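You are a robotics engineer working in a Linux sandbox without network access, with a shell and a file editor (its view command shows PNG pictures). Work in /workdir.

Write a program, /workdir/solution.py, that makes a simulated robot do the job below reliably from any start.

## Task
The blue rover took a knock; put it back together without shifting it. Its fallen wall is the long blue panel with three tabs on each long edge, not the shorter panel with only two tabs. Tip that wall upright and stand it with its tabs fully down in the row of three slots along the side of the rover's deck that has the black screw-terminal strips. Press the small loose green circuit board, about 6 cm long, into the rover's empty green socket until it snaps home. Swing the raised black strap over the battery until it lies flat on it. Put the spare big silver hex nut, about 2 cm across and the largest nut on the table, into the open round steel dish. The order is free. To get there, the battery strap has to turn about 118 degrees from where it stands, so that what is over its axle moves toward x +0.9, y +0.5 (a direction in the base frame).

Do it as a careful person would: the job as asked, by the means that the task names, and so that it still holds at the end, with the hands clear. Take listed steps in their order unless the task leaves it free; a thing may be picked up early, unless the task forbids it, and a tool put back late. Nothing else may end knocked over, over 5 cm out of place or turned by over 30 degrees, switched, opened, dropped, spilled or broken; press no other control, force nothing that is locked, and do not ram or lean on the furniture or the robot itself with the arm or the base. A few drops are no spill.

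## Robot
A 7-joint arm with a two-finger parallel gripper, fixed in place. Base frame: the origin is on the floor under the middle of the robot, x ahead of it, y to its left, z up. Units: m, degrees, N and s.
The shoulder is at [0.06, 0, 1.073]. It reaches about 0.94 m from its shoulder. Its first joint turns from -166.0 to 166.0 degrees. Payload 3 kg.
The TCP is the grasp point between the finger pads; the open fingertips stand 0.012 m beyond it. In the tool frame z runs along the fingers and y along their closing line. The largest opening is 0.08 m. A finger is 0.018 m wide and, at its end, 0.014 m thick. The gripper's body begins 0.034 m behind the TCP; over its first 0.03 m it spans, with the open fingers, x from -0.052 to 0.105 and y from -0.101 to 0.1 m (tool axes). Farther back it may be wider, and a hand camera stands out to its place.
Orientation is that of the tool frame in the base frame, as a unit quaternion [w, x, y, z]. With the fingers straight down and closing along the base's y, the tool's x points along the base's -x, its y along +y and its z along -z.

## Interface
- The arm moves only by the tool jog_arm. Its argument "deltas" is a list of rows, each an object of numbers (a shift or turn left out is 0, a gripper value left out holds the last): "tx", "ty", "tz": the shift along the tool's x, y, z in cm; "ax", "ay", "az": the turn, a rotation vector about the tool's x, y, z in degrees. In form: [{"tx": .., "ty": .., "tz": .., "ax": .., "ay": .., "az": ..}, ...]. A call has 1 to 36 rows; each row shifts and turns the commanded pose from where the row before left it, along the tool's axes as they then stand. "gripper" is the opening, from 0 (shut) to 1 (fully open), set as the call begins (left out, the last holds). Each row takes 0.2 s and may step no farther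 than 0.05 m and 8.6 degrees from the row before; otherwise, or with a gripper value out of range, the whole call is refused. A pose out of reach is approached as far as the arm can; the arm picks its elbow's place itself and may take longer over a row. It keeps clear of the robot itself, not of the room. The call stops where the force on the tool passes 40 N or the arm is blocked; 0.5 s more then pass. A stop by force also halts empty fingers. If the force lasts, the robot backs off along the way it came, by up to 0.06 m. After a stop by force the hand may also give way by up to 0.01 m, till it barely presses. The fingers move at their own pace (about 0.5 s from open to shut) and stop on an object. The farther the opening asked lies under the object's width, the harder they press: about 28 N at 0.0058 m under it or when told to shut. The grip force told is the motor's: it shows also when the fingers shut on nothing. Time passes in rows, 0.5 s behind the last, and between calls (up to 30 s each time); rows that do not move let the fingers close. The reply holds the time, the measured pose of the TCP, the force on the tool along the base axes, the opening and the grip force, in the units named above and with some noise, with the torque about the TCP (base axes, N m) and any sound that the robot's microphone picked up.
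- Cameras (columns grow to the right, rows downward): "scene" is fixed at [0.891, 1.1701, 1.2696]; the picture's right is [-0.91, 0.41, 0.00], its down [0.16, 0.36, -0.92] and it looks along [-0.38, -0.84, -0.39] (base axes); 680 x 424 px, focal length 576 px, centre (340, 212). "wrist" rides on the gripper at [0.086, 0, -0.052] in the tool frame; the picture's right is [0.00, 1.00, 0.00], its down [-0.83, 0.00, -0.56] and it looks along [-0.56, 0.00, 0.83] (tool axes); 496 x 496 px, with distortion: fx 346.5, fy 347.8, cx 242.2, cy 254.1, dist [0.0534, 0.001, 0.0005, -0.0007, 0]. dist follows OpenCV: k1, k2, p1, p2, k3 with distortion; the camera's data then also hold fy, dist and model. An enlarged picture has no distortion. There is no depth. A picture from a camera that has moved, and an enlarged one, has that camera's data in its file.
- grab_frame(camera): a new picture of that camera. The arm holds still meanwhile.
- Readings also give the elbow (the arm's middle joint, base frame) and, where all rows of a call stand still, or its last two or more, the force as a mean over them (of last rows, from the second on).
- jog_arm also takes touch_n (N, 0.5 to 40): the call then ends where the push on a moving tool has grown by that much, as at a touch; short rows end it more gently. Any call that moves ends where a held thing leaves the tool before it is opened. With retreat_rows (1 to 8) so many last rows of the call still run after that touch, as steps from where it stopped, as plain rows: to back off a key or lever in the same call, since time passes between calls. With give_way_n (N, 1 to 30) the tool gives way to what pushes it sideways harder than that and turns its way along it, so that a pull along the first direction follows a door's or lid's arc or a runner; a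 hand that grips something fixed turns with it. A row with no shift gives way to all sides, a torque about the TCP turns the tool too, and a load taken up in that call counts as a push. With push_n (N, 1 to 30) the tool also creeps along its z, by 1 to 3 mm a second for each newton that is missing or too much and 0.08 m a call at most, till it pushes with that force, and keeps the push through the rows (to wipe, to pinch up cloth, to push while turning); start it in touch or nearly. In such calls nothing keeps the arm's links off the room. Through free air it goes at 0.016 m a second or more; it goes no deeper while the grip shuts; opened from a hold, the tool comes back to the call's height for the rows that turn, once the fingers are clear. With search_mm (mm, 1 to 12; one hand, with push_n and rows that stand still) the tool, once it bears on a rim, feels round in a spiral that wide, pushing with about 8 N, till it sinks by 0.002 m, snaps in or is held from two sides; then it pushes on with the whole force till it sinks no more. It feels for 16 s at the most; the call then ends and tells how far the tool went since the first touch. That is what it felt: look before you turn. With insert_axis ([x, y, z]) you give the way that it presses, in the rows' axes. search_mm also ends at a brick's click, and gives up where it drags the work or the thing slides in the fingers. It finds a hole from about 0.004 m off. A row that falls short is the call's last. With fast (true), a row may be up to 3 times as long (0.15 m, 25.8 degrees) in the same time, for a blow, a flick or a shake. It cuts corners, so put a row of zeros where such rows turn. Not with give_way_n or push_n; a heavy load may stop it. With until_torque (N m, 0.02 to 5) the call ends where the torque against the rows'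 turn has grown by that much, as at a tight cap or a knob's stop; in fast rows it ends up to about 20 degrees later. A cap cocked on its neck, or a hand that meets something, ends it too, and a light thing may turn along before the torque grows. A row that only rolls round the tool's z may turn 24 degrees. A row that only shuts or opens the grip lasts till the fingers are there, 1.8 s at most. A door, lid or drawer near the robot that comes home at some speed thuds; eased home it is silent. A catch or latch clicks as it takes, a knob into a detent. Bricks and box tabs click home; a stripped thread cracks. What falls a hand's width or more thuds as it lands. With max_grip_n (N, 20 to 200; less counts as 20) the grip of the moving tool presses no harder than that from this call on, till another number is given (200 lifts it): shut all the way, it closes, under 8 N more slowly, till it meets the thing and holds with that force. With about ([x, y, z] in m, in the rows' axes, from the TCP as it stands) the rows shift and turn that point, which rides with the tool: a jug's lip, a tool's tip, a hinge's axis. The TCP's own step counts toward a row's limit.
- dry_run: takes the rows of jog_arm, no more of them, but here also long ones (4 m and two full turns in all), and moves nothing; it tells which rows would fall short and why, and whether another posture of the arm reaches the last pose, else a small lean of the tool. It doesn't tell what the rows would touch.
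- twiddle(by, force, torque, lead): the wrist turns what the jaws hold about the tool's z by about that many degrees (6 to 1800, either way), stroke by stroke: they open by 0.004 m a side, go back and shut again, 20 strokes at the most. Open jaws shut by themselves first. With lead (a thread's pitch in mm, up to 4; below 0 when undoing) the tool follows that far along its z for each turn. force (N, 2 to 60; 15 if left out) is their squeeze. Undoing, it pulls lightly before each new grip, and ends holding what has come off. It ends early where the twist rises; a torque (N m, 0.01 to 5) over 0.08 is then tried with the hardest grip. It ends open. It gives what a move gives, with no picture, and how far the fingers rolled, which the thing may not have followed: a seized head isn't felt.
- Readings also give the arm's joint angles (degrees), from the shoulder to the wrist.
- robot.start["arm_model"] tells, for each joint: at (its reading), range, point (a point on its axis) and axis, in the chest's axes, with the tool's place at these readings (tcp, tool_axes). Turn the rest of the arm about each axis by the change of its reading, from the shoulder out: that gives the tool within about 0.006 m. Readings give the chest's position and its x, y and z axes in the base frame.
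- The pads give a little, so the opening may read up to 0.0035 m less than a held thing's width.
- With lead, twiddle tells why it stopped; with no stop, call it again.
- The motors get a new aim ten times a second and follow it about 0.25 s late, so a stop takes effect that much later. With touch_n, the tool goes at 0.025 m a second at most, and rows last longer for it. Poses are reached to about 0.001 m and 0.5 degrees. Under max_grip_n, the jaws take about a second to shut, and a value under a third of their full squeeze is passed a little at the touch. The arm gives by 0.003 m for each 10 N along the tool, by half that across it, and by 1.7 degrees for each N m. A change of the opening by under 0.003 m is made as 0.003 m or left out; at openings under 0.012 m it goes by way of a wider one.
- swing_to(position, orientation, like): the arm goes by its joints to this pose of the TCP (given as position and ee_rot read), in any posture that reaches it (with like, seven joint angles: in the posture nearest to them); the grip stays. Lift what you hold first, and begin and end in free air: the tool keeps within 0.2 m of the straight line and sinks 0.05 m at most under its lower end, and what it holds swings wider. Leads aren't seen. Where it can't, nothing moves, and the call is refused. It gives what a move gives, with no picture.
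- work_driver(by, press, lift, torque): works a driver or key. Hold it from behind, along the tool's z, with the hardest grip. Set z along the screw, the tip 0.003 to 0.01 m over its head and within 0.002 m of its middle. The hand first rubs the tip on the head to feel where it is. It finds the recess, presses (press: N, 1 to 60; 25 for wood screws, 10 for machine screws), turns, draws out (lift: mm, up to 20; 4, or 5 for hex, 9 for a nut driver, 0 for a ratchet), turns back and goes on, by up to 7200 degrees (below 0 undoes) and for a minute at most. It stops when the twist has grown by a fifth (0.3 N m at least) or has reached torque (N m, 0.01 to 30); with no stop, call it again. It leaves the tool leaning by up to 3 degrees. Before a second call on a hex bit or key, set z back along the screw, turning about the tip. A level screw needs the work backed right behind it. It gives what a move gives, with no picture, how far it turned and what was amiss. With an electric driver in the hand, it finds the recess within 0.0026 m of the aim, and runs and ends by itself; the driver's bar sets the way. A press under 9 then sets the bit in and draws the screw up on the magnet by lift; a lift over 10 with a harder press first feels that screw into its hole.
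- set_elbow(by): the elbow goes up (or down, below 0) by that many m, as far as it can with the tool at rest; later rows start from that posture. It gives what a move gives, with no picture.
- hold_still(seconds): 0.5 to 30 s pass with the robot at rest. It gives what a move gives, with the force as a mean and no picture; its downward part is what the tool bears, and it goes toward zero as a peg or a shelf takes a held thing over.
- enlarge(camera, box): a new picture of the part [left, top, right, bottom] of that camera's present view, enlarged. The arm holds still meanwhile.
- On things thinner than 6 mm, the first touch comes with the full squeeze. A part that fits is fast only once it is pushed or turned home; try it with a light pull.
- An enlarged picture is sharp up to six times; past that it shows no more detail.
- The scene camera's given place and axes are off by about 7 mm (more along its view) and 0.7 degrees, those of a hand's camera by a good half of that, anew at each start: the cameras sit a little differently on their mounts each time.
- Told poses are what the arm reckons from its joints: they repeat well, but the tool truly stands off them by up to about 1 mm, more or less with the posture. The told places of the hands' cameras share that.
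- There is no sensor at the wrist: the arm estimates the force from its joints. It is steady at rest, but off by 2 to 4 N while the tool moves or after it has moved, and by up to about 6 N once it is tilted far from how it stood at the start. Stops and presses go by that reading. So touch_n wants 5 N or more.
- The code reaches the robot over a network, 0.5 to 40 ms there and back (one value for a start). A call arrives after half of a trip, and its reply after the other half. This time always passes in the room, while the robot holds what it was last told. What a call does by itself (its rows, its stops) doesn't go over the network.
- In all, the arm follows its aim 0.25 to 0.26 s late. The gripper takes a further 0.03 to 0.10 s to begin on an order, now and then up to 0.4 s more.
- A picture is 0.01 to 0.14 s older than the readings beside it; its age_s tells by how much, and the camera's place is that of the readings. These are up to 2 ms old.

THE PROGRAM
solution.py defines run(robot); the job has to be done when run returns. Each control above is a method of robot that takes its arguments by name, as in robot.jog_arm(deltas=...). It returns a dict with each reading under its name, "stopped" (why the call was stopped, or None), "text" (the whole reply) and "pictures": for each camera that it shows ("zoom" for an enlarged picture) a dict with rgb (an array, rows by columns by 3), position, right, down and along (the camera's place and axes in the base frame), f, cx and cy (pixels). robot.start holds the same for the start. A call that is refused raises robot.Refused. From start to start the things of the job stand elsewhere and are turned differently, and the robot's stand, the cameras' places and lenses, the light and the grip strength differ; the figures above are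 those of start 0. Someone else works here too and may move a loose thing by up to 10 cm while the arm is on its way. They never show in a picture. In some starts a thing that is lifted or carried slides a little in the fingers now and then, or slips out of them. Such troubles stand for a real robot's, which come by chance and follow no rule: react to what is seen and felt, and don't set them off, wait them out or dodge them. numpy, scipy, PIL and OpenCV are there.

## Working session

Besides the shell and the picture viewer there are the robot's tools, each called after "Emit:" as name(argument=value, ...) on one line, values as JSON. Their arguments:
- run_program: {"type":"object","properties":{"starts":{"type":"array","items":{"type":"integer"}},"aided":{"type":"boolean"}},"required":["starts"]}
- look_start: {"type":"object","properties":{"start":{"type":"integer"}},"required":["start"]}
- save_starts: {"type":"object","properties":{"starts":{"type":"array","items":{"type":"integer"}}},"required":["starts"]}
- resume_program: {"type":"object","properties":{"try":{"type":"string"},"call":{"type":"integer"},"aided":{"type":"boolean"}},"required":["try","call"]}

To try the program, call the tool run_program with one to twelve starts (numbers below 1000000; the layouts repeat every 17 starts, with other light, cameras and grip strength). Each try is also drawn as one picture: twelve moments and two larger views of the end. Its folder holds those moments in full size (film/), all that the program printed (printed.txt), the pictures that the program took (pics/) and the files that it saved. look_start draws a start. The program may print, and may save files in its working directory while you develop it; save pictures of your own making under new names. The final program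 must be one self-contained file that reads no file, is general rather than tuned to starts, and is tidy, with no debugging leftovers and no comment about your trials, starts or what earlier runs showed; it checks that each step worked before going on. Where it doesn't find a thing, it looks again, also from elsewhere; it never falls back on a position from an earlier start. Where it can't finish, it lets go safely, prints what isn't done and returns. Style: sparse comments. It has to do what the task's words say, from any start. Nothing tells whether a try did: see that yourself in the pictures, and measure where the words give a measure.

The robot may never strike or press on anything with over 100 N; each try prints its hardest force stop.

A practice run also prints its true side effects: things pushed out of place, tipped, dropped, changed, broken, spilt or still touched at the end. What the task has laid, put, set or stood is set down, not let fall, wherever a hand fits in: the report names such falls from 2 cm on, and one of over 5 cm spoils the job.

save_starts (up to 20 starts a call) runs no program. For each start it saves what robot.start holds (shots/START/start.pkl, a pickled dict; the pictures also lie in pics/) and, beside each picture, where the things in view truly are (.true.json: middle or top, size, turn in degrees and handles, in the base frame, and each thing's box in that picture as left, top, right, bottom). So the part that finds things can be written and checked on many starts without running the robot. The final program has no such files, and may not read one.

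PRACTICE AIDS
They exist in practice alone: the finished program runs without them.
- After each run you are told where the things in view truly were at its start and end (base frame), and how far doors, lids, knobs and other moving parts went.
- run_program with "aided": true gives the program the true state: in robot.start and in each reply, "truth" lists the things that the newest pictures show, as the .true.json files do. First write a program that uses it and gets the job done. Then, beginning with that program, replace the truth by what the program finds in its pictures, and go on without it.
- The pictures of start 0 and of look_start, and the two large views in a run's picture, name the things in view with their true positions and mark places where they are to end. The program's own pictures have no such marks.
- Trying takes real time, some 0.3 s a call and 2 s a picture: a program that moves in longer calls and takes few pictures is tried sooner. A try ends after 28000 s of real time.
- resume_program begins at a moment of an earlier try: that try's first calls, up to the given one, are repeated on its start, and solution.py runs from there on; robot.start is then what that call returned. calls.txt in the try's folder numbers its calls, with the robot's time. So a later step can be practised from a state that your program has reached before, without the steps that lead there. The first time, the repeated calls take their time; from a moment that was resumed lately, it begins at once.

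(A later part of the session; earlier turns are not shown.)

Emit:
run_program(starts=[400,401,402,403,404,405,406,407,408,409,410,411])

```text
start 400: the program ran to its end; ended at 327 s after 226 calls; force stops 0; side effects: none; picture: runs/067_start400/film.png
truly, at the start (base frame, m): slotted wall panel middle [0.234, 0.482, 0.746], turned -60.0 degrees; far deck slots top [0.473, 0.246, 0.812], turned 120.0 degrees; rover chassis middle [0.539, 0.393, 0.805], turned 120.0 degrees; battery strap middle [0.575, 0.234, 0.88], turned to 120.0 degrees (shut -3.0, open 170.0); nut middle [0.368, 0.58, 0.744], turned 135.0 degrees; steel parts dish middle [0.317, 0.68, 0.752], turned -137.0 degrees; caster nut middle [0.518, 0.361, 0.827], turned 120.0 degrees; rover battery middle [0.6, 0.271, 0.839], turned 120.0 degrees; motor nut middle [0.538, 0.205, 0.827], turned 120.0 degrees; motor nut middle [0.559, 0.219, 0.827], turned 120.0 degrees; motor nut middle [0.552, 0.179, 0.827], turned 120.0 degrees; motor nut middle [0.575, 0.19, 0.827], turned 120.0 degrees; timber stand middle [0.595, 0.286, 0.776], turned 120.0 degrees; drive wheel middle [0.52, 0.177, 0.778], turned to 0.0 degrees (shut 0.0, open 360.0); motor nut middle [0.673, 0.281, 0.827], turned 120.0 degrees; motor nut middle [0.697, 0.293, 0.827], turned 120.0 degrees
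truly, at the end (base frame, m): slotted wall panel middle [0.476, 0.241, 0.849], turned 120.0 degrees; far deck slots top [0.473, 0.246, 0.812], turned 120.0 degrees; rover chassis middle [0.539, 0.394, 0.805], turned 120.0 degrees; battery strap middle [0.616, 0.257, 0.852], turned to -0.4 degrees (shut -3.0, open 170.0); nut middle [0.316, 0.68, 0.751], turned 135.0 degrees; steel parts dish middle [0.317, 0.68, 0.752], turned -137.0 degrees; rover battery middle [0.6, 0.271, 0.839], turned 120.0 degrees; reverse switch middle [0.553, 0.354, 0.837], slid to 0.0 (shut 0.0, open 0.003); controller module middle [0.605, 0.376, 0.849], turned 120.0 degrees; test button middle [0.542, 0.369, 0.835], slid to -0.0 (shut 0.0, open 0.001); motor nut middle [0.559, 0.219, 0.827], turned 120.0 degrees; caster nut middle [0.518, 0.361, 0.827], turned 120.0 degrees; motor nut middle [0.538, 0.205, 0.827], turned 120.0 degrees; caster nut middle [0.566, 0.389, 0.827], turned 120.0 degrees; motor nut middle [0.575, 0.19, 0.827], turned 120.0 degrees; motor nut middle [0.552, 0.179, 0.827], turned 120.0 degrees
truly, parts that move: battery strap turns from -3 (shut) to 170 (open) degrees: 120 at the start, -0.4 to 120 on the way, -0.4 at the end; drive wheel turns from 0 (shut) to 360 (open) degrees: 0 at the start, 0 to 0 on the way, 0 at the end; test button slides from 0 (shut) to 1 (open) mm: -0 at the start, -0 to -0 on the way, -0 at the end; brass wool slides from 0 (shut) to 11 (open) mm: -0 at the start, -0 to -0 on the way, -0 at the end; work lamp switch slides from 0 (shut) to 8 (open) mm: 8 at the start, 8 to 8 on the way, 8 at the end; reverse switch slides from 0 (shut) to 3 (open) mm: 0 at the start, 0 to 0 on the way, 0 at the end; light switch slides from 0 (shut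) to 3 (open) mm: 0 at the start, 0 to 0 on the way, 0 at the end; glue gun trigger slides from 0 (shut) to 8 (open) mm: -0 at the start, -0 to -0 on the way, -0 at the end

start 401: the program ran to its end; ended at 357 s after 250 calls; force stops 0; side effects: none; picture: runs/067_start401/film.png
truly, at the start (base frame, m): slotted wall panel middle [0.234, 0.482, 0.746], turned -60.0 degrees; far deck slots top [0.473, 0.246, 0.812], turned 120.0 degrees; rover chassis middle [0.539, 0.393, 0.805], turned 120.0 degrees; battery strap middle [0.575, 0.234, 0.88], turned to 120.0 degrees (shut -3.0, open 170.0); nut middle [0.368, 0.58, 0.744], turned 135.0 degrees; steel parts dish middle [0.302, 0.681, 0.752], turned 46.0 degrees; work lamp switch middle [0.078, 0.55, 0.774], slid to 0.008 (shut 0.0, open 0.008); work lamp plug middle [-0.037, 0.677, 0.782], turned 135.0 degrees; work lamp cord middle [0.041, 0.665, 0.754]; alcohol pad tin middle [0.148, 0.686, 0.749], turned 135.0 degrees; brass wool middle [0.134, 0.771, 0.76], slid to -0.0 (shut 0.0, open 0.011); brass wool pot middle [0.134, 0.771, 0.752], turned 135.0 degrees; nail brush middle [0.262, 0.771, 0.757], turned -155.0 degrees; soldering station plug middle [-0.112, 0.751, 0.782], turned 135.0 degrees
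truly, at the end (base frame, m): slotted wall panel middle [0.476, 0.241, 0.849], turned 120.0 degrees; far deck slots top [0.473, 0.246, 0.812], turned 120.0 degrees; rover chassis middle [0.539, 0.394, 0.805], turned 120.0 degrees; battery strap middle [0.616, 0.257, 0.852], turned to -0.4 degrees (shut -3.0, open 170.0); nut middle [0.301, 0.68, 0.751], turned 141.0 degrees; steel parts dish middle [0.302, 0.681, 0.752], turned 46.0 degrees; rover battery middle [0.6, 0.271, 0.839], turned 120.0 degrees; reverse switch middle [0.552, 0.354, 0.837], slid to 0.0 (shut 0.0, open 0.003); controller module middle [0.605, 0.376, 0.849], turned 120.0 degrees; motor nut middle [0.559, 0.219, 0.827], turned 120.0 degrees; test button middle [0.541, 0.369, 0.835], slid to -0.0 (shut 0.0, open 0.001); motor nut middle [0.538, 0.205, 0.827], turned 120.0 degrees; caster nut middle [0.518, 0.361, 0.827], turned 120.0 degrees; motor nut middle [0.575, 0.19, 0.827], turned 120.0 degrees; caster nut middle [0.566, 0.389, 0.827], turned 120.0 degrees; motor nut middle [0.552, 0.179, 0.827], turned 120.0 degrees
truly, parts that move: battery strap turns from -3 (shut) to 170 (open) degrees: 120 at the start, -0.4 to 120 on the way, -0.4 at the end; work lamp switch slides from 0 (shut) to 8 (open) mm: 8 at the start, 8 to 8 on the way, 8 at the end; brass wool slides from 0 (shut) to 11 (open) mm: -0 at the start, -0 to -0 on the way, -0 at the end; drive wheel turns from 0 (shut) to 360 (open) degrees: 0 at the start, 0 to 0 on the way, 0 at the end; drive wheel turns from 0 (shut) to 360 (open) degrees: 0 at the start, 0 to 0 on the way, 0 at the end; test button slides from 0 (shut) to 1 (open) mm: -0 at the start, -0 to -0 on the way, -0 at the end; drive wheel turns from 0 (shut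) to 360 (open) degrees: 0 at the start, 0 to 0 on the way, 0 at the end; glue gun switch slides from 0 (shut) to 8 (open) mm: 0 at the start, 0 to 0 on the way, 0 at the end

start 402: the program ran to its end; ended at 305 s after 213 calls; force stops 0; side effects: none; picture: runs/067_start402/film.png
truly, at the start (base frame, m): slotted wall panel middle [0.198, 0.447, 0.746], turned -60.0 degrees; rover chassis middle [0.504, 0.358, 0.805], turned 120.0 degrees; battery strap middle [0.54, 0.198, 0.88], turned to 120.0 degrees (shut -3.0, open 170.0); nut middle [0.332, 0.544, 0.744], turned 135.0 degrees; steel parts dish middle [0.279, 0.64, 0.752], turned 49.0 degrees; work lamp switch middle [0.042, 0.515, 0.774], slid to 0.008 (shut 0.0, open 0.008); work lamp cord middle [0.006, 0.63, 0.754]; alcohol pad tin middle [0.113, 0.651, 0.749], turned 135.0 degrees; controller module middle [0.375, 0.474, 0.742], turned 135.0 degrees; nail brush middle [0.226, 0.735, 0.757], turned -155.0 degrees
truly, at the end (base frame, m): slotted wall panel middle [0.441, 0.205, 0.849], turned 120.0 degrees; far deck slots top [0.438, 0.211, 0.812], turned 120.0 degrees; rover chassis middle [0.504, 0.358, 0.805], turned 120.0 degrees; battery strap middle [0.58, 0.222, 0.852], turned to -0.4 degrees (shut -3.0, open 170.0); nut middle [0.279, 0.638, 0.751], turned 135.0 degrees; steel parts dish middle [0.279, 0.64, 0.752], turned 49.0 degrees; rover battery middle [0.565, 0.236, 0.839], turned 120.0 degrees; reverse switch middle [0.517, 0.319, 0.837], slid to 0.0 (shut 0.0, open 0.003); controller module middle [0.57, 0.341, 0.849], turned 120.0 degrees; motor nut middle [0.524, 0.183, 0.827], turned 120.0 degrees; test button middle [0.506, 0.333, 0.835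], slid to -0.0 (shut 0.0, open 0.001); motor nut middle [0.503, 0.17, 0.827], turned 120.0 degrees; caster nut middle [0.482, 0.326, 0.827], turned 120.0 degrees; motor nut middle [0.54, 0.155, 0.827], turned 120.0 degrees; motor nut middle [0.517, 0.143, 0.827], turned 120.0 degrees; caster nut middle [0.531, 0.354, 0.827], turned 120.0 degrees
truly, parts that move: battery strap turns from -3 (shut) to 170 (open) degrees: 120 at the start, -0.4 to 120 on the way, -0.4 at the end; work lamp switch slides from 0 (shut) to 8 (open) mm: 8 at the start, 8 to 8 on the way, 8 at the end; drive wheel turns from 0 (shut) to 360 (open) degrees: 0 at the start, 0 to 0 on the way, 0 at the end; drive wheel turns from 0 (shut) to 360 (open) degrees: 0 at the start, 0 to 0 on the way, 0 at the end; drive wheel turns from 0 (shut) to 360 (open) degrees: 0 at the start, 0 to 0 on the way, 0 at the end; test button slides from 0 (shut) to 1 (open) mm: -0 at the start, -0 to -0 on the way, -0 at the end; brass wool slides from 0 (shut) to 11 (open) mm: -0 at the start, -0 to -0 on the way, -0 at the end; reverse switch slides from 0 (shut) to 3 (open) mm: 0 at the start, 0 to 0 on the way, 0 at the end

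start 403: the program ran to its end; ended at 314 s after 240 calls; force stops 0; side effects: none; picture: runs/067_start403/film.png
truly, at the start (base frame, m): slotted wall panel middle [0.198, 0.447, 0.746], turned -60.0 degrees; far deck slots top [0.438, 0.211, 0.812], turned 120.0 degrees; rover chassis middle [0.504, 0.358, 0.805], turned 120.0 degrees; battery strap middle [0.54, 0.198, 0.88], turned to 120.0 degrees (shut -3.0, open 170.0); nut middle [0.332, 0.544, 0.744], turned 135.0 degrees; steel parts dish middle [0.332, 0.658, 0.752], turned 135.0 degrees; motor nut middle [0.517, 0.143, 0.827], turned 120.0 degrees; motor nut middle [0.503, 0.17, 0.827], turned 120.0 degrees; motor nut middle [0.54, 0.155, 0.827], turned 120.0 degrees; motor nut middle [0.524, 0.183, 0.827], turned 120.0 degrees; drive wheel middle [0.484, 0.142, 0.778], turned to 0.0 degrees (shut 0.0, open 360.0); balance wire middle [0.622, 0.085, 0.798]; rover battery middle [0.565, 0.236, 0.839], turned 120.0 degrees; balance wire middle [0.625, 0.086, 0.799]; balance wire middle [0.627, 0.088, 0.798]; balance wire middle [0.63, 0.089, 0.798]
truly, at the end (base frame, m): slotted wall panel middle [0.441, 0.206, 0.849], turned 120.0 degrees; far deck slots top [0.438, 0.211, 0.812], turned 120.0 degrees; rover chassis middle [0.504, 0.358, 0.805], turned 120.0 degrees; battery strap middle [0.58, 0.222, 0.852], turned to -0.4 degrees (shut -3.0, open 170.0); nut middle [0.332, 0.656, 0.751], turned 135.0 degrees; steel parts dish middle [0.334, 0.657, 0.752], turned 135.0 degrees; rover battery middle [0.565, 0.236, 0.839], turned 120.0 degrees; light switch middle [0.514, 0.317, 0.837], slid to 0.0 (shut 0.0, open 0.003); reverse switch middle [0.517, 0.319, 0.837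], slid to 0.0 (shut 0.0, open 0.003); motor nut middle [0.524, 0.183, 0.827], turned 120.0 degrees; test button middle [0.506, 0.333, 0.835], slid to -0.0 (shut 0.0, open 0.001); controller module middle [0.57, 0.341, 0.849], turned 120.0 degrees; motor nut middle [0.503, 0.17, 0.827], turned 120.0 degrees; caster nut middle [0.482, 0.326, 0.827], turned 120.0 degrees; motor nut middle [0.54, 0.155, 0.827], turned 120.0 degrees; motor nut middle [0.517, 0.143, 0.827], turned 120.0 degrees
truly, parts that move: battery strap turns from -3 (shut) to 170 (open) degrees: 120 at the start, -0.4 to 120 on the way, -0.4 at the end; drive wheel turns from 0 (shut) to 360 (open) degrees: 0 at the start, 0 to 0 on the way, 0 at the end; test button slides from 0 (shut) to 1 (open) mm: -0 at the start, -0 to -0 on the way, -0 at the end; brass wool slides from 0 (shut) to 11 (open) mm: -0 at the start, -0 to -0 on the way, -0 at the end; work lamp switch slides from 0 (shut) to 8 (open) mm: 8 at the start, 8 to 8 on the way, 8 at the end; glue gun switch slides from 0 (shut) to 8 (open) mm: 0 at the start, 0 to 0 on the way, 0 at the end; reverse switch slides from 0 (shut) to 3 (open) mm: 0 at the start, 0 to 0 on the way, 0 at the end; light switch slides from 0 (shut) to 3 (open) mm: 0 at the start, 0 to 0 on the way, 0 at the end

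start 404: the program ran to its end; ended at 560 s after 518 calls; force stops 0; side effects: none; picture: runs/067_start404/film.png
truly, at the start (base frame, m): slotted wall panel middle [0.269, 0.518, 0.746], turned -60.0 degrees; far deck slots top [0.508, 0.282, 0.812], turned 120.0 degrees; rover chassis middle [0.574, 0.429, 0.805], turned 120.0 degrees; battery strap middle [0.61, 0.269, 0.88], turned to 120.0 degrees (shut -3.0, open 170.0); nut middle [0.403, 0.615, 0.744], turned 135.0 degrees; steel parts dish middle [0.403, 0.728, 0.752], turned 135.0 degrees; motor nut middle [0.587, 0.214, 0.827], turned 120.0 degrees; motor nut middle [0.573, 0.241, 0.827], turned 120.0 degrees; drive wheel middle [0.555, 0.212, 0.778], turned to 0.0 degrees (shut 0.0, open 360.0); motor nut middle [0.595, 0.254, 0.827], turned 120.0 degrees; balance wire middle [0.693, 0.156, 0.798]; rover battery middle [0.636, 0.307, 0.839], turned 120.0 degrees; balance wire middle [0.696, 0.157, 0.799]; balance wire middle [0.698, 0.158, 0.798]; balance wire middle [0.701, 0.16, 0.798]; balance board middle [0.661, 0.032, 0.744], turned 135.0 degrees
truly, at the end (base frame, m): slotted wall panel middle [0.511, 0.277, 0.849], turned 120.0 degrees; far deck slots top [0.508, 0.282, 0.812], turned 120.0 degrees; rover chassis middle [0.575, 0.429, 0.805], turned 120.0 degrees; battery strap middle [0.651, 0.293, 0.852], turned to -0.4 degrees (shut -3.0, open 170.0); nut middle [0.405, 0.729, 0.751], turned 127.0 degrees; steel parts dish middle [0.404, 0.728, 0.752], turned 135.0 degrees; rover battery middle [0.636, 0.307, 0.839], turned 120.0 degrees; light switch middle [0.585, 0.388, 0.837], slid to 0.0 (shut 0.0, open 0.003); reverse switch middle [0.588, 0.39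, 0.837], slid to 0.0 (shut 0.0, open 0.003); controller module middle [0.641, 0.412, 0.849], turned 120.0 degrees; test button middle [0.577, 0.404, 0.835], slid to -0.0 (shut 0.0, open 0.001); motor nut middle [0.595, 0.254, 0.827], turned 120.0 degrees; motor nut middle [0.573, 0.241, 0.827], turned 120.0 degrees; caster nut middle [0.553, 0.397, 0.827], turned 120.0 degrees; motor nut middle [0.611, 0.226, 0.827], turned 120.0 degrees; caster nut middle [0.602, 0.425, 0.827], turned 120.0 degrees
truly, parts that move: battery strap turns from -3 (shut) to 170 (open) degrees: 120 at the start, -0.4 to 120 on the way, -0.4 at the end; drive wheel turns from 0 (shut) to 360 (open) degrees: 0 at the start, 0 to 0 on the way, 0 at the end; test button slides from 0 (shut) to 1 (open) mm: -0 at the start, -0 to -0 on the way, -0 at the end; brass wool slides from 0 (shut) to 11 (open) mm: -0 at the start, -0 to -0 on the way, -0 at the end; work lamp switch slides from 0 (shut) to 8 (open) mm: 8 at the start, 8 to 8 on the way, 8 at the end; glue gun switch slides from 0 (shut) to 8 (open) mm: 0 at the start, 0 to 0 on the way, 0 at the end; glue gun trigger slides from 0 (shut) to 8 (open) mm: -0 at the start, -0 to -0 on the way, -0 at the end; reverse switch slides from 0 (shut) to 3 (open) mm: 0 at the start, 0 to 0 on the way, 0 at the end

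start 405: the program ran to its end; ended at 311 s after 235 calls; force stops 0; side effects: none; picture: runs/067_start405/film.png
truly, at the start (base frame, m): slotted wall panel middle [0.198, 0.518, 0.746], turned -60.0 degrees; far deck slots top [0.438, 0.282, 0.812], turned 120.0 degrees; rover chassis middle [0.504, 0.429, 0.805], turned 120.0 degrees; battery strap middle [0.54, 0.269, 0.88], turned to 120.0 degrees (shut -3.0, open 170.0); nut middle [0.332, 0.615, 0.744], turned 135.0 degrees; steel parts dish middle [0.332, 0.728, 0.752], turned 135.0 degrees; motor nut middle [0.517, 0.214, 0.827], turned 120.0 degrees; motor nut middle [0.503, 0.241, 0.827], turned 120.0 degrees; motor nut middle [0.54, 0.226, 0.827], turned 120.0 degrees; motor nut middle [0.524, 0.254, 0.827], turned 120.0 degrees; drive wheel middle [0.484, 0.212, 0.778], turned to 0.0 degrees (shut 0.0, open 360.0); rover battery middle [0.565, 0.307, 0.839], turned 120.0 degrees; balance wire middle [0.622, 0.156, 0.798]; balance wire middle [0.625, 0.157, 0.799]; balance wire middle [0.627, 0.158, 0.798]; balance wire middle [0.63, 0.16, 0.798]
truly, at the end (base frame, m): slotted wall panel middle [0.441, 0.276, 0.849], turned 120.0 degrees; far deck slots top [0.438, 0.282, 0.812], turned 120.0 degrees; rover chassis middle [0.504, 0.429, 0.805], turned 120.0 degrees; battery strap middle [0.58, 0.293, 0.852], turned to -0.4 degrees (shut -3.0, open 170.0); nut middle [0.332, 0.727, 0.751], turned 135.0 degrees; steel parts dish middle [0.332, 0.728, 0.752], turned 135.0 degrees; rover battery middle [0.565, 0.307, 0.839], turned 120.0 degrees; reverse switch middle [0.517, 0.39, 0.837], slid to 0.0 (shut 0.0, open 0.003); controller module middle [0.57, 0.411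, 0.849], turned 120.0 degrees; test button middle [0.506, 0.404, 0.835], slid to -0.0 (shut 0.0, open 0.001); motor nut middle [0.524, 0.254, 0.827], turned 120.0 degrees; caster nut middle [0.482, 0.397, 0.827], turned 120.0 degrees; motor nut middle [0.503, 0.241, 0.827], turned 120.0 degrees; caster nut middle [0.531, 0.425, 0.827], turned 120.0 degrees; motor nut middle [0.54, 0.226, 0.827], turned 120.0 degrees; motor nut middle [0.517, 0.214, 0.827], turned 120.0 degrees
truly, parts that move: battery strap turns from -3 (shut) to 170 (open) degrees: 120 at the start, -0.4 to 120 on the way, -0.4 at the end; drive wheel turns from 0 (shut) to 360 (open) degrees: 0 at the start, 0 to 0 on the way, 0 at the end; test button slides from 0 (shut) to 1 (open) mm: -0 at the start, -0 to -0 on the way, -0 at the end; brass wool slides from 0 (shut) to 11 (open) mm: -0 at the start, -0 to -0 on the way, -0 at the end; work lamp switch slides from 0 (shut) to 8 (open) mm: 8 at the start, 8 to 8 on the way, 8 at the end; glue gun switch slides from 0 (shut) to 8 (open) mm: 0 at the start, 0 to 0 on the way, 0 at the end; reverse switch slides from 0 (shut) to 3 (open) mm: 0 at the start, 0 to 0 on the way, 0 at the end; light switch slides from 0 (shut) to 3 (open) mm: 0 at the start, 0 to 0 on the way, 0 at the end

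start 406: the program ran to its end; ended at 354 s after 251 calls; force stops 0; side effects: none; picture: runs/067_start406/film.png
truly, at the start (base frame, m): slotted wall panel middle [0.269, 0.518, 0.746], turned -60.0 degrees; far deck slots top [0.508, 0.282, 0.812], turned 120.0 degrees; rover chassis middle [0.574, 0.429, 0.805], turned 120.0 degrees; battery strap middle [0.61, 0.269, 0.88], turned to 120.0 degrees (shut -3.0, open 170.0); nut middle [0.403, 0.615, 0.744], turned 135.0 degrees; steel parts dish middle [0.403, 0.728, 0.752], turned 135.0 degrees; work lamp switch middle [0.113, 0.585, 0.774], slid to 0.008 (shut 0.0, open 0.008); work lamp plug middle [-0.002, 0.712, 0.782], turned 135.0 degrees; work lamp cord middle [0.077, 0.701, 0.754]; alcohol pad tin middle [0.184, 0.721, 0.749], turned 135.0 degrees; soldering station plug middle [-0.076, 0.786, 0.782], turned 135.0 degrees; brass wool middle [0.17, 0.806, 0.76], slid to -0.0 (shut 0.0, open 0.011)
truly, at the end (base frame, m): slotted wall panel middle [0.51, 0.276, 0.849], turned 120.0 degrees; far deck slots top [0.508, 0.281, 0.812], turned 120.0 degrees; rover chassis middle [0.574, 0.429, 0.805], turned 120.0 degrees; battery strap middle [0.65, 0.293, 0.852], turned to -0.4 degrees (shut -3.0, open 170.0); nut middle [0.403, 0.73, 0.751], turned 125.0 degrees; steel parts dish middle [0.403, 0.728, 0.752], turned 135.0 degrees; rover battery middle [0.635, 0.306, 0.839], turned 120.0 degrees; light switch middle [0.584, 0.388, 0.837], slid to 0.0 (shut 0.0, open 0.003); reverse switch middle [0.587, 0.389, 0.837], slid to 0.0 (shut 0.0, open 0.003); controller module middle [0.64, 0.411, 0.849], turned 120.0 degrees; test button middle [0.576, 0.404, 0.835], slid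 to -0.0 (shut 0.0, open 0.001); motor nut middle [0.594, 0.254, 0.827], turned 120.0 degrees; motor nut middle [0.573, 0.24, 0.827], turned 120.0 degrees; caster nut middle [0.552, 0.396, 0.827], turned 120.0 degrees; motor nut middle [0.61, 0.225, 0.827], turned 120.0 degrees; caster nut middle [0.601, 0.424, 0.827], turned 120.0 degrees
truly, parts that move: battery strap turns from -3 (shut) to 170 (open) degrees: 120 at the start, -0.4 to 120 on the way, -0.4 at the end; work lamp switch slides from 0 (shut) to 8 (open) mm: 8 at the start, 8 to 8 on the way, 8 at the end; brass wool slides from 0 (shut) to 11 (open) mm: -0 at the start, -0 to -0 on the way, -0 at the end; drive wheel turns from 0 (shut) to 360 (open) degrees: 0 at the start, 0 to 0 on the way, 0 at the end; drive wheel turns from 0 (shut) to 360 (open) degrees: 0 at the start, 0 to 0 on the way, 0 at the end; test button slides from 0 (shut) to 1 (open) mm: -0 at the start, -0 to -0 on the way, -0 at the end; drive wheel turns from 0 (shut) to 360 (open) degrees: 0 at the start, 0 to 0 on the way, 0 at the end; reverse switch slides from 0 (shut) to 3 (open) mm: 0 at the start, 0 to 0 on the way, 0 at the end

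start 407: the program ran to its end; ended at 345 s after 258 calls; force stops 0; side effects: none; picture: runs/067_start407/film.png
truly, at the start (base frame, m): slotted wall panel middle [0.198, 0.518, 0.746], turned -60.0 degrees; far deck slots top [0.438, 0.282, 0.812], turned 120.0 degrees; rover chassis middle [0.504, 0.429, 0.805], turned 120.0 degrees; battery strap middle [0.54, 0.269, 0.88], turned to 120.0 degrees (shut -3.0, open 170.0); nut middle [0.332, 0.615, 0.744], turned 135.0 degrees; steel parts dish middle [0.332, 0.728, 0.752], turned 135.0 degrees; controller module middle [0.375, 0.544, 0.742], turned 135.0 degrees; rover battery middle [0.565, 0.307, 0.839], turned 120.0 degrees; motor nut middle [0.503, 0.241, 0.827], turned 120.0 degrees; motor nut middle [0.524, 0.254, 0.827], turned 120.0 degrees; motor nut middle [0.517, 0.214, 0.827], turned 120.0 degrees
truly, at the end (base frame, m): slotted wall panel middle [0.44, 0.276, 0.849], turned 120.0 degrees; far deck slots top [0.438, 0.282, 0.812], turned 120.0 degrees; rover chassis middle [0.504, 0.429, 0.805], turned 120.0 degrees; battery strap middle [0.58, 0.293, 0.852], turned to -0.4 degrees (shut -3.0, open 170.0); nut middle [0.332, 0.728, 0.751], turned 140.0 degrees; steel parts dish middle [0.332, 0.728, 0.752], turned 135.0 degrees; rover battery middle [0.565, 0.307, 0.839], turned 120.0 degrees; light switch middle [0.514, 0.388, 0.837], slid to 0.0 (shut 0.0, open 0.003); controller module middle [0.57, 0.411, 0.849], turned 120.0 degrees; test button middle [0.506, 0.404, 0.835], slid to -0.0 (shut 0.0, open 0.001); motor nut middle [0.524, 0.254, 0.827], turned 120.0 degrees; caster nut middle [0.482, 0.397, 0.827], turned 120.0 degrees; motor nut middle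 [0.503, 0.241, 0.827], turned 120.0 degrees; motor nut middle [0.54, 0.226, 0.827], turned 120.0 degrees; caster nut middle [0.531, 0.425, 0.827], turned 120.0 degrees; motor nut middle [0.517, 0.214, 0.827], turned 120.0 degrees
truly, parts that move: battery strap turns from -3 (shut) to 170 (open) degrees: 120 at the start, -0.4 to 120 on the way, -0.4 at the end; drive wheel turns from 0 (shut) to 360 (open) degrees: 0 at the start, 0 to 0 on the way, 0 at the end; test button slides from 0 (shut) to 1 (open) mm: -0 at the start, -0 to -0 on the way, -0 at the end; brass wool slides from 0 (shut) to 11 (open) mm: -0 at the start, -0 to -0 on the way, -0 at the end; work lamp switch slides from 0 (shut) to 8 (open) mm: 8 at the start, 8 to 8 on the way, 8 at the end; glue gun switch slides from 0 (shut) to 8 (open) mm: 0 at the start, 0 to 0 on the way, 0 at the end; glue gun trigger slides from 0 (shut) to 8 (open) mm: -0 at the start, -0 to -0 on the way, -0 at the end; reverse switch slides from 0 (shut) to 3 (open) mm: 0 at the start, 0 to 0 on the way, 0 at the end

start 408: the program ran to its end; ended at 326 s after 219 calls; force stops 0; side effects: none; picture: runs/067_start408/film.png
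truly, at the start (base frame, m): slotted wall panel middle [0.269, 0.518, 0.746], turned -60.0 degrees; far deck slots top [0.508, 0.282, 0.812], turned 120.0 degrees; rover chassis middle [0.574, 0.429, 0.805], turned 120.0 degrees; battery strap middle [0.61, 0.269, 0.88], turned to 120.0 degrees (shut -3.0, open 170.0); nut middle [0.403, 0.615, 0.744], turned 135.0 degrees; steel parts dish middle [0.322, 0.7, 0.752], turned -138.0 degrees; motor nut middle [0.587, 0.214, 0.827], turned 120.0 degrees; motor nut middle [0.573, 0.241, 0.827], turned 120.0 degrees; motor nut middle [0.611, 0.226, 0.827], turned 120.0 degrees; motor nut middle [0.595, 0.254, 0.827], turned 120.0 degrees; drive wheel middle [0.555, 0.212, 0.778], turned to 0.0 degrees (shut 0.0, open 360.0)
truly, at the end (base frame, m): slotted wall panel middle [0.512, 0.277, 0.849], turned 120.0 degrees; far deck slots top [0.508, 0.282, 0.812], turned 120.0 degrees; rover chassis middle [0.575, 0.429, 0.805], turned 120.0 degrees; battery strap middle [0.651, 0.293, 0.852], turned to -0.4 degrees (shut -3.0, open 170.0); nut middle [0.322, 0.7, 0.751], turned 135.0 degrees; steel parts dish middle [0.321, 0.701, 0.752], turned -138.0 degrees; rover battery middle [0.636, 0.307, 0.839], turned 120.0 degrees; light switch middle [0.585, 0.388, 0.837], slid to 0.0 (shut 0.0, open 0.003); reverse switch middle [0.588, 0.39, 0.837], slid to 0.0 (shut 0.0, open 0.003); controller module middle [0.64, 0.411, 0.849], turned 120.0 degrees; test button middle [0.577, 0.404, 0.835], slid to -0.0 (shut 0.0, open 0.001); motor nut middle [0.595, 0.254, 0.827], turned 120.0 degrees; motor nut middle [0.573, 0.241, 0.827], turned 120.0 degrees; caster nut middle [0.553, 0.397, 0.827], turned 120.0 degrees; motor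 nut middle [0.611, 0.226, 0.827], turned 120.0 degrees; caster nut middle [0.601, 0.425, 0.827], turned 120.0 degrees
truly, parts that move: battery strap turns from -3 (shut) to 170 (open) degrees: 120 at the start, -0.4 to 120 on the way, -0.4 at the end; drive wheel turns from 0 (shut) to 360 (open) degrees: 0 at the start, 0 to 0 on the way, 0 at the end; test button slides from 0 (shut) to 1 (open) mm: -0 at the start, -0 to -0 on the way, -0 at the end; work lamp switch slides from 0 (shut) to 8 (open) mm: 8 at the start, 8 to 8 on the way, 8 at the end; brass wool slides from 0 (shut) to 11 (open) mm: -0 at the start, -0 to -0 on the way, -0 at the end; glue gun switch slides from 0 (shut) to 8 (open) mm: 0 at the start, 0 to 0 on the way, 0 at the end; reverse switch slides from 0 (shut) to 3 (open) mm: -0 at the start, -0 to -0 on the way, 0 at the end; light switch slides from 0 (shut) to 3 (open) mm: 0 at the start, 0 to 0 on the way, 0 at the end

start 409: the program ran to its end; ended at 467 s after 345 calls; force stops 0; side effects: none; picture: runs/067_start409/film.png
truly, at the start (base frame, m): slotted wall panel middle [0.269, 0.518, 0.746], turned -60.0 degrees; far deck slots top [0.508, 0.282, 0.812], turned 120.0 degrees; rover chassis middle [0.574, 0.429, 0.805], turned 120.0 degrees; battery strap middle [0.61, 0.269, 0.88], turned to 120.0 degrees (shut -3.0, open 170.0); nut middle [0.403, 0.615, 0.744], turned 135.0 degrees; steel parts dish middle [0.332, 0.709, 0.752], turned 137.0 degrees; motor nut middle [0.573, 0.241, 0.827], turned 120.0 degrees; motor nut middle [0.587, 0.214, 0.827], turned 120.0 degrees; motor nut middle [0.595, 0.254, 0.827], turned 120.0 degrees; motor nut middle [0.611, 0.226, 0.827], turned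 120.0 degrees; rover battery middle [0.636, 0.307, 0.839], turned 120.0 degrees; drive wheel middle [0.555, 0.212, 0.778], turned to 0.0 degrees (shut 0.0, open 360.0); caster nut middle [0.553, 0.397, 0.827], turned 120.0 degrees; motor nut middle [0.708, 0.316, 0.827], turned 120.0 degrees; motor nut middle [0.724, 0.289, 0.827], turned 120.0 degrees; balance wire middle [0.693, 0.156, 0.798]
truly, at the end (base frame, m): slotted wall panel middle [0.511, 0.277, 0.849], turned 120.0 degrees; far deck slots top [0.508, 0.282, 0.812], turned 120.0 degrees; rover chassis middle [0.574, 0.429, 0.805], turned 120.0 degrees; battery strap middle [0.651, 0.293, 0.852], turned to -0.4 degrees (shut -3.0, open 170.0); nut middle [0.333, 0.708, 0.751], turned 135.0 degrees; steel parts dish middle [0.332, 0.709, 0.752], turned 137.0 degrees; rover battery middle [0.636, 0.307, 0.839], turned 120.0 degrees; light switch middle [0.585, 0.388, 0.837], slid to 0.0 (shut 0.0, open 0.003); reverse switch middle [0.588, 0.39, 0.837], slid to 0.0 (shut 0.0, open 0.003); controller module middle [0.64, 0.411, 0.849], turned 120.0 degrees; test button middle [0.577, 0.404, 0.835], slid to -0.0 (shut 0.0, open 0.001); motor nut middle [0.595, 0.254, 0.827], turned 120.0 degrees; caster nut middle [0.553, 0.397, 0.827], turned 120.0 degrees; motor nut middle [0.573, 0.241, 0.827], turned 120.0 degrees; caster nut middle [0.601, 0.425, 0.827], turned 120.0 degrees; motor nut middle [0.611, 0.226, 0.827], turned 120.0 degrees
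truly, parts that move: battery strap turns from -3 (shut) to 170 (open) degrees: 120 at the start, -0.4 to 120 on the way, -0.4 at the end; drive wheel turns from 0 (shut) to 360 (open) degrees: 0 at the start, 0 to 0 on the way, 0 at the end; test button slides from 0 (shut) to 1 (open) mm: -0 at the start, -0 to -0 on the way, -0 at the end; brass wool slides from 0 (shut) to 11 (open) mm: -0 at the start, -0 to -0 on the way, -0 at the end; work lamp switch slides from 0 (shut) to 8 (open) mm: 8 at the start, 8 to 8 on the way, 8 at the end; reverse switch slides from 0 (shut) to 3 (open) mm: 0 at the start, 0 to 0 on the way, 0 at the end; light switch slides from 0 (shut) to 3 (open) mm: 0 at the start, 0 to 0 on the way, 0 at the end; glue gun trigger slides from 0 (shut) to 8 (open) mm: -0 at the start, -0 to -0 on the way, -0 at the end

start 410: the program ran to its end; ended at 385 s after 285 calls; force stops 0; side effects: none; picture: runs/067_start410/film.png
truly, at the start (base frame, m): slotted wall panel middle [0.198, 0.518, 0.746], turned -60.0 degrees; far deck slots top [0.438, 0.282, 0.812], turned 120.0 degrees; rover chassis middle [0.504, 0.429, 0.805], turned 120.0 degrees; battery strap middle [0.54, 0.269, 0.88], turned to 120.0 degrees (shut -3.0, open 170.0); nut middle [0.332, 0.615, 0.744], turned 135.0 degrees; steel parts dish middle [0.283, 0.72, 0.752], turned -36.0 degrees; work lamp switch middle [0.042, 0.585, 0.774], slid to 0.008 (shut 0.0, open 0.008)
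truly, at the end (base frame, m): slotted wall panel middle [0.441, 0.276, 0.849], turned 120.0 degrees; far deck slots top [0.438, 0.282, 0.812], turned 120.0 degrees; rover chassis middle [0.504, 0.429, 0.805], turned 120.0 degrees; battery strap middle [0.58, 0.293, 0.852], turned to -0.4 degrees (shut -3.0, open 170.0); nut middle [0.282, 0.72, 0.751], turned 134.0 degrees; steel parts dish middle [0.283, 0.72, 0.752], turned -36.0 degrees; rover battery middle [0.565, 0.307, 0.839], turned 120.0 degrees; reverse switch middle [0.517, 0.39, 0.837], slid to 0.0 (shut 0.0, open 0.003); controller module middle [0.57, 0.411, 0.849], turned 120.0 degrees; test button middle [0.506, 0.404, 0.835], slid to -0.0 (shut 0.0, open 0.001); motor nut middle [0.524, 0.254, 0.827], turned 120.0 degrees; motor nut middle [0.503, 0.241, 0.827], turned 120.0 degrees; caster nut middle [0.482, 0.397, 0.827], turned 120.0 degrees; motor nut middle [0.54, 0.226, 0.827], turned 120.0 degrees; caster nut middle [0.531, 0.425, 0.827], turned 120.0 degrees; motor nut middle [0.517, 0.214, 0.827], turned 120.0 degrees
truly, parts that move: battery strap turns from -3 (shut) to 170 (open) degrees: 120 at the start, -0.4 to 120 on the way, -0.4 at the end; work lamp switch slides from 0 (shut) to 8 (open) mm: 8 at the start, 8 to 8 on the way, 8 at the end; drive wheel turns from 0 (shut) to 360 (open) degrees: 0 at the start, 0 to 0 on the way, 0 at the end; drive wheel turns from 0 (shut) to 360 (open) degrees: 0 at the start, 0 to 0 on the way, 0 at the end; test button slides from 0 (shut) to 1 (open) mm: -0 at the start, -0 to -0 on the way, -0 at the end; drive wheel turns from 0 (shut) to 360 (open) degrees: 0 at the start, 0 to 0 on the way, 0 at the end; brass wool slides from 0 (shut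) to 11 (open) mm: -0 at the start, -0 to -0 on the way, -0 at the end; reverse switch slides from 0 (shut) to 3 (open) mm: -0 at the start, -0 to -0 on the way, 0 at the end

start 411: the program ran to its end; ended at 340 s after 244 calls; force stops 0; side effects: none; picture: runs/067_start411/film.png
truly, at the start (base frame, m): slotted wall panel middle [0.269, 0.447, 0.746], turned -60.0 degrees; far deck slots top [0.508, 0.211, 0.812], turned 120.0 degrees; rover chassis middle [0.574, 0.358, 0.805], turned 120.0 degrees; battery strap middle [0.61, 0.198, 0.88], turned to 120.0 degrees (shut -3.0, open 170.0); nut middle [0.403, 0.544, 0.744], turned 135.0 degrees; steel parts dish middle [0.359, 0.651, 0.752], turned -41.0 degrees; motor nut middle [0.573, 0.17, 0.827], turned 120.0 degrees; caster nut middle [0.553, 0.326, 0.827], turned 120.0 degrees; motor nut middle [0.595, 0.183, 0.827], turned 120.0 degrees; rover battery middle [0.636, 0.236, 0.839], turned 120.0 degrees; motor nut middle [0.587, 0.143, 0.827], turned 120.0 degrees; motor nut middle [0.611, 0.155, 0.827], turned 120.0 degrees; drive wheel middle [0.555, 0.142, 0.778], turned to 0.0 degrees (shut 0.0, open 360.0); timber stand middle [0.63, 0.251, 0.776], turned 120.0 degrees; motor nut middle [0.708, 0.245, 0.827], turned 120.0 degrees; motor nut middle [0.724, 0.218, 0.827], turned 120.0 degrees
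truly, at the end (base frame, m): slotted wall panel middle [0.512, 0.205, 0.849], turned 120.0 degrees; far deck slots top [0.508, 0.211, 0.812], turned 120.0 degrees; rover chassis middle [0.575, 0.359, 0.805], turned 120.0 degrees; battery strap middle [0.651, 0.222, 0.852], turned to -0.4 degrees (shut -3.0, open 170.0); nut middle [0.359, 0.649, 0.751], turned 136.0 degrees; steel parts dish middle [0.36, 0.651, 0.752], turned -41.0 degrees; rover battery middle [0.636, 0.236, 0.839], turned 120.0 degrees; reverse switch middle [0.588, 0.319, 0.837], slid to 0.0 (shut 0.0, open 0.003); controller module middle [0.641, 0.341, 0.849], turned 120.0 degrees; test button middle [0.577, 0.334, 0.835], slid to -0.0 (shut 0.0, open 0.001); motor nut middle [0.595, 0.184, 0.827], turned 120.0 degrees; caster nut middle [0.553, 0.326, 0.827], turned 120.0 degrees; motor nut middle [0.573, 0.17, 0.827], turned 120.0 degrees; motor nut middle [0.61, 0.155, 0.827], turned 120.0 degrees; caster nut middle [0.602, 0.354, 0.827], turned 120.0 degrees; motor nut middle [0.587, 0.144, 0.827], turned 120.0 degrees
truly, parts that move: battery strap turns from -3 (shut) to 170 (open) degrees: 120 at the start, -0.4 to 120 on the way, -0.4 at the end; drive wheel turns from 0 (shut) to 360 (open) degrees: 0 at the start, 0 to 0 on the way, 0 at the end; test button slides from 0 (shut) to 1 (open) mm: -0 at the start, -0 to -0 on the way, -0 at the end; brass wool slides from 0 (shut) to 11 (open) mm: -0 at the start, -0 to -0 on the way, -0 at the end; work lamp switch slides from 0 (shut) to 8 (open) mm: 8 at the start, 8 to 8 on the way, 8 at the end; reverse switch slides from 0 (shut) to 3 (open) mm: 0 at the start, 0 to 0 on the way, 0 at the end; light switch slides from 0 (shut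) to 3 (open) mm: 0 at the start, 0 to 0 on the way, 0 at the end; glue gun trigger slides from 0 (shut) to 8 (open) mm: -0 at the start, -0 to -0 on the way, -0 at the end
```

```bash
cd /workdir && cmp solution.py final.py && cmp solution.py old/final_v11.py && echo same && wc -l solution.py && grep -n "open(\|imwrite\|pickle\|truth\|DEBUG\|np.save\|np.load" solution.py | head; ls runs | tail -14; cat sq.py; cat sh.py
```

```text
same
1313 solution.py
066_start306
066_start310
067_start400
067_start401
067_start402
067_start403
067_start404
067_start405
067_start406
067_start407
067_start408
067_start409
067_start410
067_start411
import sys,glob,os
def seq(run,s):
    d=f'runs/{run:03d}_start{s}'
    pics=sorted(int(os.path.basename(f).split('_')[0]) for f in glob.glob(d+'/pics/*.png'))[2:]
    L=[l.split() for l in open(d+'/calls.txt')]
    out='';last=-1;i=0
    for l in L:
        t=float(l[1])
        if int(t//40)>last: out+=f' [{int(t)}s #{l[0]}]'; last=int(t//40)
        if l[3] in('grab_frame','enlarge'):
            out+=('G' if l[3][0]=='g' else 'z')+(str(pics[i]) if i<len(pics) else '')+' '; i+=1
        else: out+={'jog_arm':'j','swing_to':'S'}.get(l[3],'')
    print(s,out)
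if __name__=='__main__': seq(int(sys.argv[1]),sys.argv[2])
import cv2, numpy as np, glob
def sheet(run, names, cols, f='v/m.png', size=256):
    ims=[]
    for r,n in names:
        im=cv2.imread(glob.glob(f'runs/{run:03d}_start{r}/pics/{n:03d}_*.png')[0]); im=cv2.resize(im,(size,size),interpolation=cv2.INTER_AREA)
        cv2.putText(im,f'{r}:{n}',(3,14),0,0.5,(0,0,255),2); ims.append(im)
    while len(ims)%cols: ims.append(np.zeros_like(ims[0]))
    cv2.imwrite(f,np.vstack([np.hstack(ims[i:i+cols]) for i in range(0,len(ims),cols)]))
```

```bash
cd /workdir && for s in 400 401 402 403 404 405 406 407 408 409 410 411; do echo "=== $s"; ls runs/067_start$s; cat runs/067_start$s/printed.txt | head -20; wc -l runs/067_start$s/calls.txt; done
```

```text
=== 400
calls.txt
film
film.png
pics
printed.txt
solution.py
226 runs/067_start400/calls.txt
=== 401
calls.txt
film
film.png
pics
printed.txt
solution.py
250 runs/067_start401/calls.txt
=== 402
calls.txt
film
film.png
pics
printed.txt
solution.py
213 runs/067_start402/calls.txt
=== 403
calls.txt
film
film.png
pics
printed.txt
solution.py
240 runs/067_start403/calls.txt
=== 404
calls.txt
film
film.png
pics
printed.txt
solution.py
518 runs/067_start404/calls.txt
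=== 405
calls.txt
film
film.png
pics
printed.txt
solution.py
235 runs/067_start405/calls.txt
=== 406
calls.txt
film
film.png
pics
printed.txt
solution.py
251 runs/067_start406/calls.txt
=== 407
calls.txt
film
film.png
pics
printed.txt
solution.py
258 runs/067_start407/calls.txt
=== 408
calls.txt
film
film.png
pics
printed.txt
solution.py
219 runs/067_start408/calls.txt
=== 409
calls.txt
film
film.png
pics
printed.txt
solution.py
345 runs/067_start409/calls.txt
=== 410
calls.txt
film
film.png
pics
printed.txt
solution.py
285 runs/067_start410/calls.txt
=== 411
calls.txt
film
film.png
pics
printed.txt
solution.py
244 runs/067_start411/calls.txt
```

```bash
cd /workdir && for s in 400 404 409 410 407 406 401; do python3 sq.py 067 $s; echo; done; head -30 runs/067_start404/calls.txt
```

```text
400  [0s #1]G1 jjG7 jG11 jG16 jG21 jG25 jG30 jj [40s #30]jjjjjG45 jSG51 z52 z53 jjG59 z60 jz65  [86s #55]jjjz73 jjjjG82 z83 z84 jG88 z89 jG94 z95 jz101  [127s #85]jjjjjjjjjjjjjG126 z127 jz131 jz135  [161s #116]jz140 jjjjjjjjG154 z155 jG159 z160 jG164 z165 jjG171  [205s #147]jjjjjjjjG184 z185 z186 jG192  [241s #165]jjG196 G197 jG201 jG204 jG207 jjjjjjjjj [280s #194]jjjjjSG234 jG238 jG242 jjG248 z249 z250  [322s #219]jjG255 jG259 

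404  [0s #1]G1 jjG7 jG11 jG16 jG21 jG25 jG30 jj [40s #30]jjjjjG45 jSG51 z52 z53 jSG59 z60 z61 jz66  [81s #56]jjjz74 jjjjG84 z85 z86 jjG92 z93  [123s #81]jjG100 z101 z102 z103 jG108 z109 z110 z111 jG115 z116 jjz123 jjj [160s #109]jjjjjG136 z137 jG141 z142 z143 z144 z145 z146 z147 z148 z149 z150 jG155 z156 z157 z158 z159 z160 z161 z162 z163 z164 jG168 z169 z170 z171 z172 z173 z174 z175 z176 z177 jG182 z183 z184 z185 z186 z187 z188 z189 z190 z191 jG195 z196 z197 z198 z199 z200 z201 z202 z203 z204 jG209 z210 z211 z212 z213 z214 z215 z216 z217 z218  [200s #197]jG222 z223 z224 z225 z226 z227 z228 z229 z230 z231 jG235 z236 jjjjjjjjjG253 z254 j [241s #231]SG259 z261 z262 z263 z264 z265 z266 z267 z268 z269 jG273 z274 z275 z276 z277 z278 z279 z280 z281 z282 jG286 z287 z288 z289 z290 z291 z292 z293 z294 z295 jG300 z301 z302 z303 z304 z305 z306 z307 z308 z309 jG313 z314 z315 z316 z317 z318 z319 z320 z321 z322 jG326 z327 z328 z329 z330 z331 z332 z333 z334 z335 jSG341 z342 z343 z344 z345 z346 z347 z348 z349 z350 jG354 z355  [287s #329]jjjjjjjj [321s #338]jjG373 z374 jG378 z379 jz383 jz387 jz392 z393 jjz399 jj [360s #369]jjjjjjjjjjjjjjG426 z427 jz431 jz436 j [400s #403]z440 jjjjjjjjjjjjjG463 z464 jG468 z469 j [440s #435]G473 z474 jG479 jjjjjjjjG491 z492 z493  [481s #457]jG498 jjG502 G503 jG507 jG510 jG513 jjjjjj [520s #486]jjjjjjjjG537 jG541 jG545 jG549 z550 z551 jG556 jG560 

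409  [0s #1]G1 jjG7 jG11 jG16 jG21 jG25 jG30 jj [40s #30]jjjjjG45 jSG51 z52 z53 jjG59 z60 z61 z62 z63 jG68 z69  [82s #60]jz74 jjjz82 jjjjG91 z92 z93 jG97 z98 jG103 z104  [122s #90]jz109 jjjjjjjjG122 z123 jG128 z129 jz133 jz137 jz142 z143  [161s #124]jjjjjjjjG157 z158 jG162 z163 jz168 jz172 jz176 z177 j [206s #156]jjjjjjjG191 z192 jG196 z197 jz202 jz206 jz210 z211 j [243s #187]jjjjjjjG225 z226 jG230 z231 jz236 jz240 jz244 z245 jz250  [281s #221]jjjjjjjjjjjG269 z270 jz274 jSz279 jz284 jj [321s #255]jjjjjjG297 z298 jjG303 jjjjj [360s #275]jjjG316 z317 z318 jG323 jjG327 G328 jG332  [400s #296]jG335 jG338 jjjjjjjjjjjjG359 j [440s #324]G363 jG368 jjG373 z374 z375 jjG380 jG385 

410  [0s #1]G1 jjG7 jG11 jG16 jG21 jG25 jG30 jj [41s #30]jjjjjG45 jG50 z51 z52 jG56 z57 z58 jz64 jj [82s #57]jz72 jjjjG81 z82 z83 jG88 z89 jG93 z94 z95 z96 jG101 z102 z103 z104 jG108 z109 jz115  [126s #98]jjjjjjjjjjjjG138 z139 jz143 jz147 j [160s #128]z152 jjjjjjjjjjG170 z171 jG175 z176 jG181 z182 jjG188  [206s #162]jjjjjjjjG201 z202 z203 jG209  [243s #180]jjG213 G214 jG218 jjjjjjSG229 jG233 jG237 jG241  [282s #211]jG246 jjG252 z253 z254 jG259 jjG264 G265 j [320s #232]G268 jG271 jG274 jjjjjjjjjjjjj [361s #260]jSG300 jG304 jG309 jG313 z314 z315 jG319 jG323 

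407  [0s #1]G1 jjG7 jG11 jG16 jG21 jG25 jG30 jj [40s #30]jjjjjG45 jG50 z51 z52 jG56 z57 z58 jz64 jjjG71 z72 z73  [80s #62]jG77 z78 jz83 jjjz90 jjjjjS [120s #85]G102 z103 z104 jjG110 z111 jG116 z117 z118 z119 jG129 z130 jz136 jjj [165s #121]jjjjjjjjjjG160 z161 jz166 jz170 jz174 jjj [200s #156]jjjjjjG190 z191 jG195 z196 jG200 z201 jG206 jjj [240s #184]jjjjjG219 z220 z221 jG226 jjG231 G232  [280s #204]jG235 jG238 jG242 jjjjjjjjjjjj [320s #232]jjSG268 jG272 jG276 jG280 z281 z282 jG287 jG291 

406  [0s #1]G1 jjG7 jG11 jG16 jG21 jG25 jG30 jj [42s #30]jjjjjG45 jG50 z51 z52 jG56 z57 z59 jz64  [80s #54]jjjz72 jjjjG83 z84 z85 jjG91 z92  [123s #79]jjG99 z100 z101 z102 jG107 z108 z109 z110 jG114 z115 jjz122 jjj [165s #107]jjjjjjjjjG144 z145 jz149 jz154 jz158 jjj [200s #140]jjjjjjG174 z175 jG179 z180 jSG186 z187 jG191 jj [241s #168]jjjjjjG204 z205 z206 jG212 jjG216 G217  [283s #189]jG221 jG224 jG227 jjjjjjjjjjjjjjjjjjjjj [320s #222]jjjjjG262 jG266 jG270 jG274 z275 z276 jG280 jG285 

401  [0s #1]G1 jjG7 jG11 jG16 jG21 jG25 jG30 jj [41s #30]jjjjjG45 jG50 z51 z52 jjG58 z59 jz64 j [80s #55]jjG71 z72 z73 jG77 z78 jz83 jjjz90 jjj [122s #81]jG99 z100 z101 jG105 z106 jG111 z112 jz117 jjjjjjjjG130 z131 jG135 z136  [160s #119]jz140 jz145 jz149 z150 jz156 jjjjjjjjjG171 z172 j [200s #152]z176 jz181 jz185 jjjjjjjjG198 z199 jjG205  [244s #180]jjjjjjjjG218 z219 z220 jG225  [281s #198]jjG230 G231 jG234 jG237 jG241 jjjjjjj [321s #222]jjSG257 jG261 jG265 jjG271 z272 z273 jjG278 jG282 

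1 0.0 s grab_frame
2 1.7 s jog_arm
3 1.7 s dry_run
4 5.0 s jog_arm
5 6.0 s hold_still
6 6.0 s grab_frame
7 6.3 s dry_run
8 8.4 s jog_arm
9 9.4 s hold_still
10 9.4 s grab_frame
11 9.4 s dry_run
12 12.7 s jog_arm
13 13.7 s hold_still
14 13.8 s grab_frame
15 13.8 s dry_run
16 18.1 s jog_arm
17 19.1 s hold_still
18 19.1 s grab_frame
19 19.1 s dry_run
20 21.6 s jog_arm
21 22.6 s hold_still
22 22.6 s grab_frame
23 22.6 s dry_run
24 25.3 s jog_arm
25 26.3 s hold_still
26 26.3 s grab_frame
27 26.9 s dry_run
28 33.6 s jog_arm
29 36.3 s jog_arm
30 40.8 s jog_arm
```

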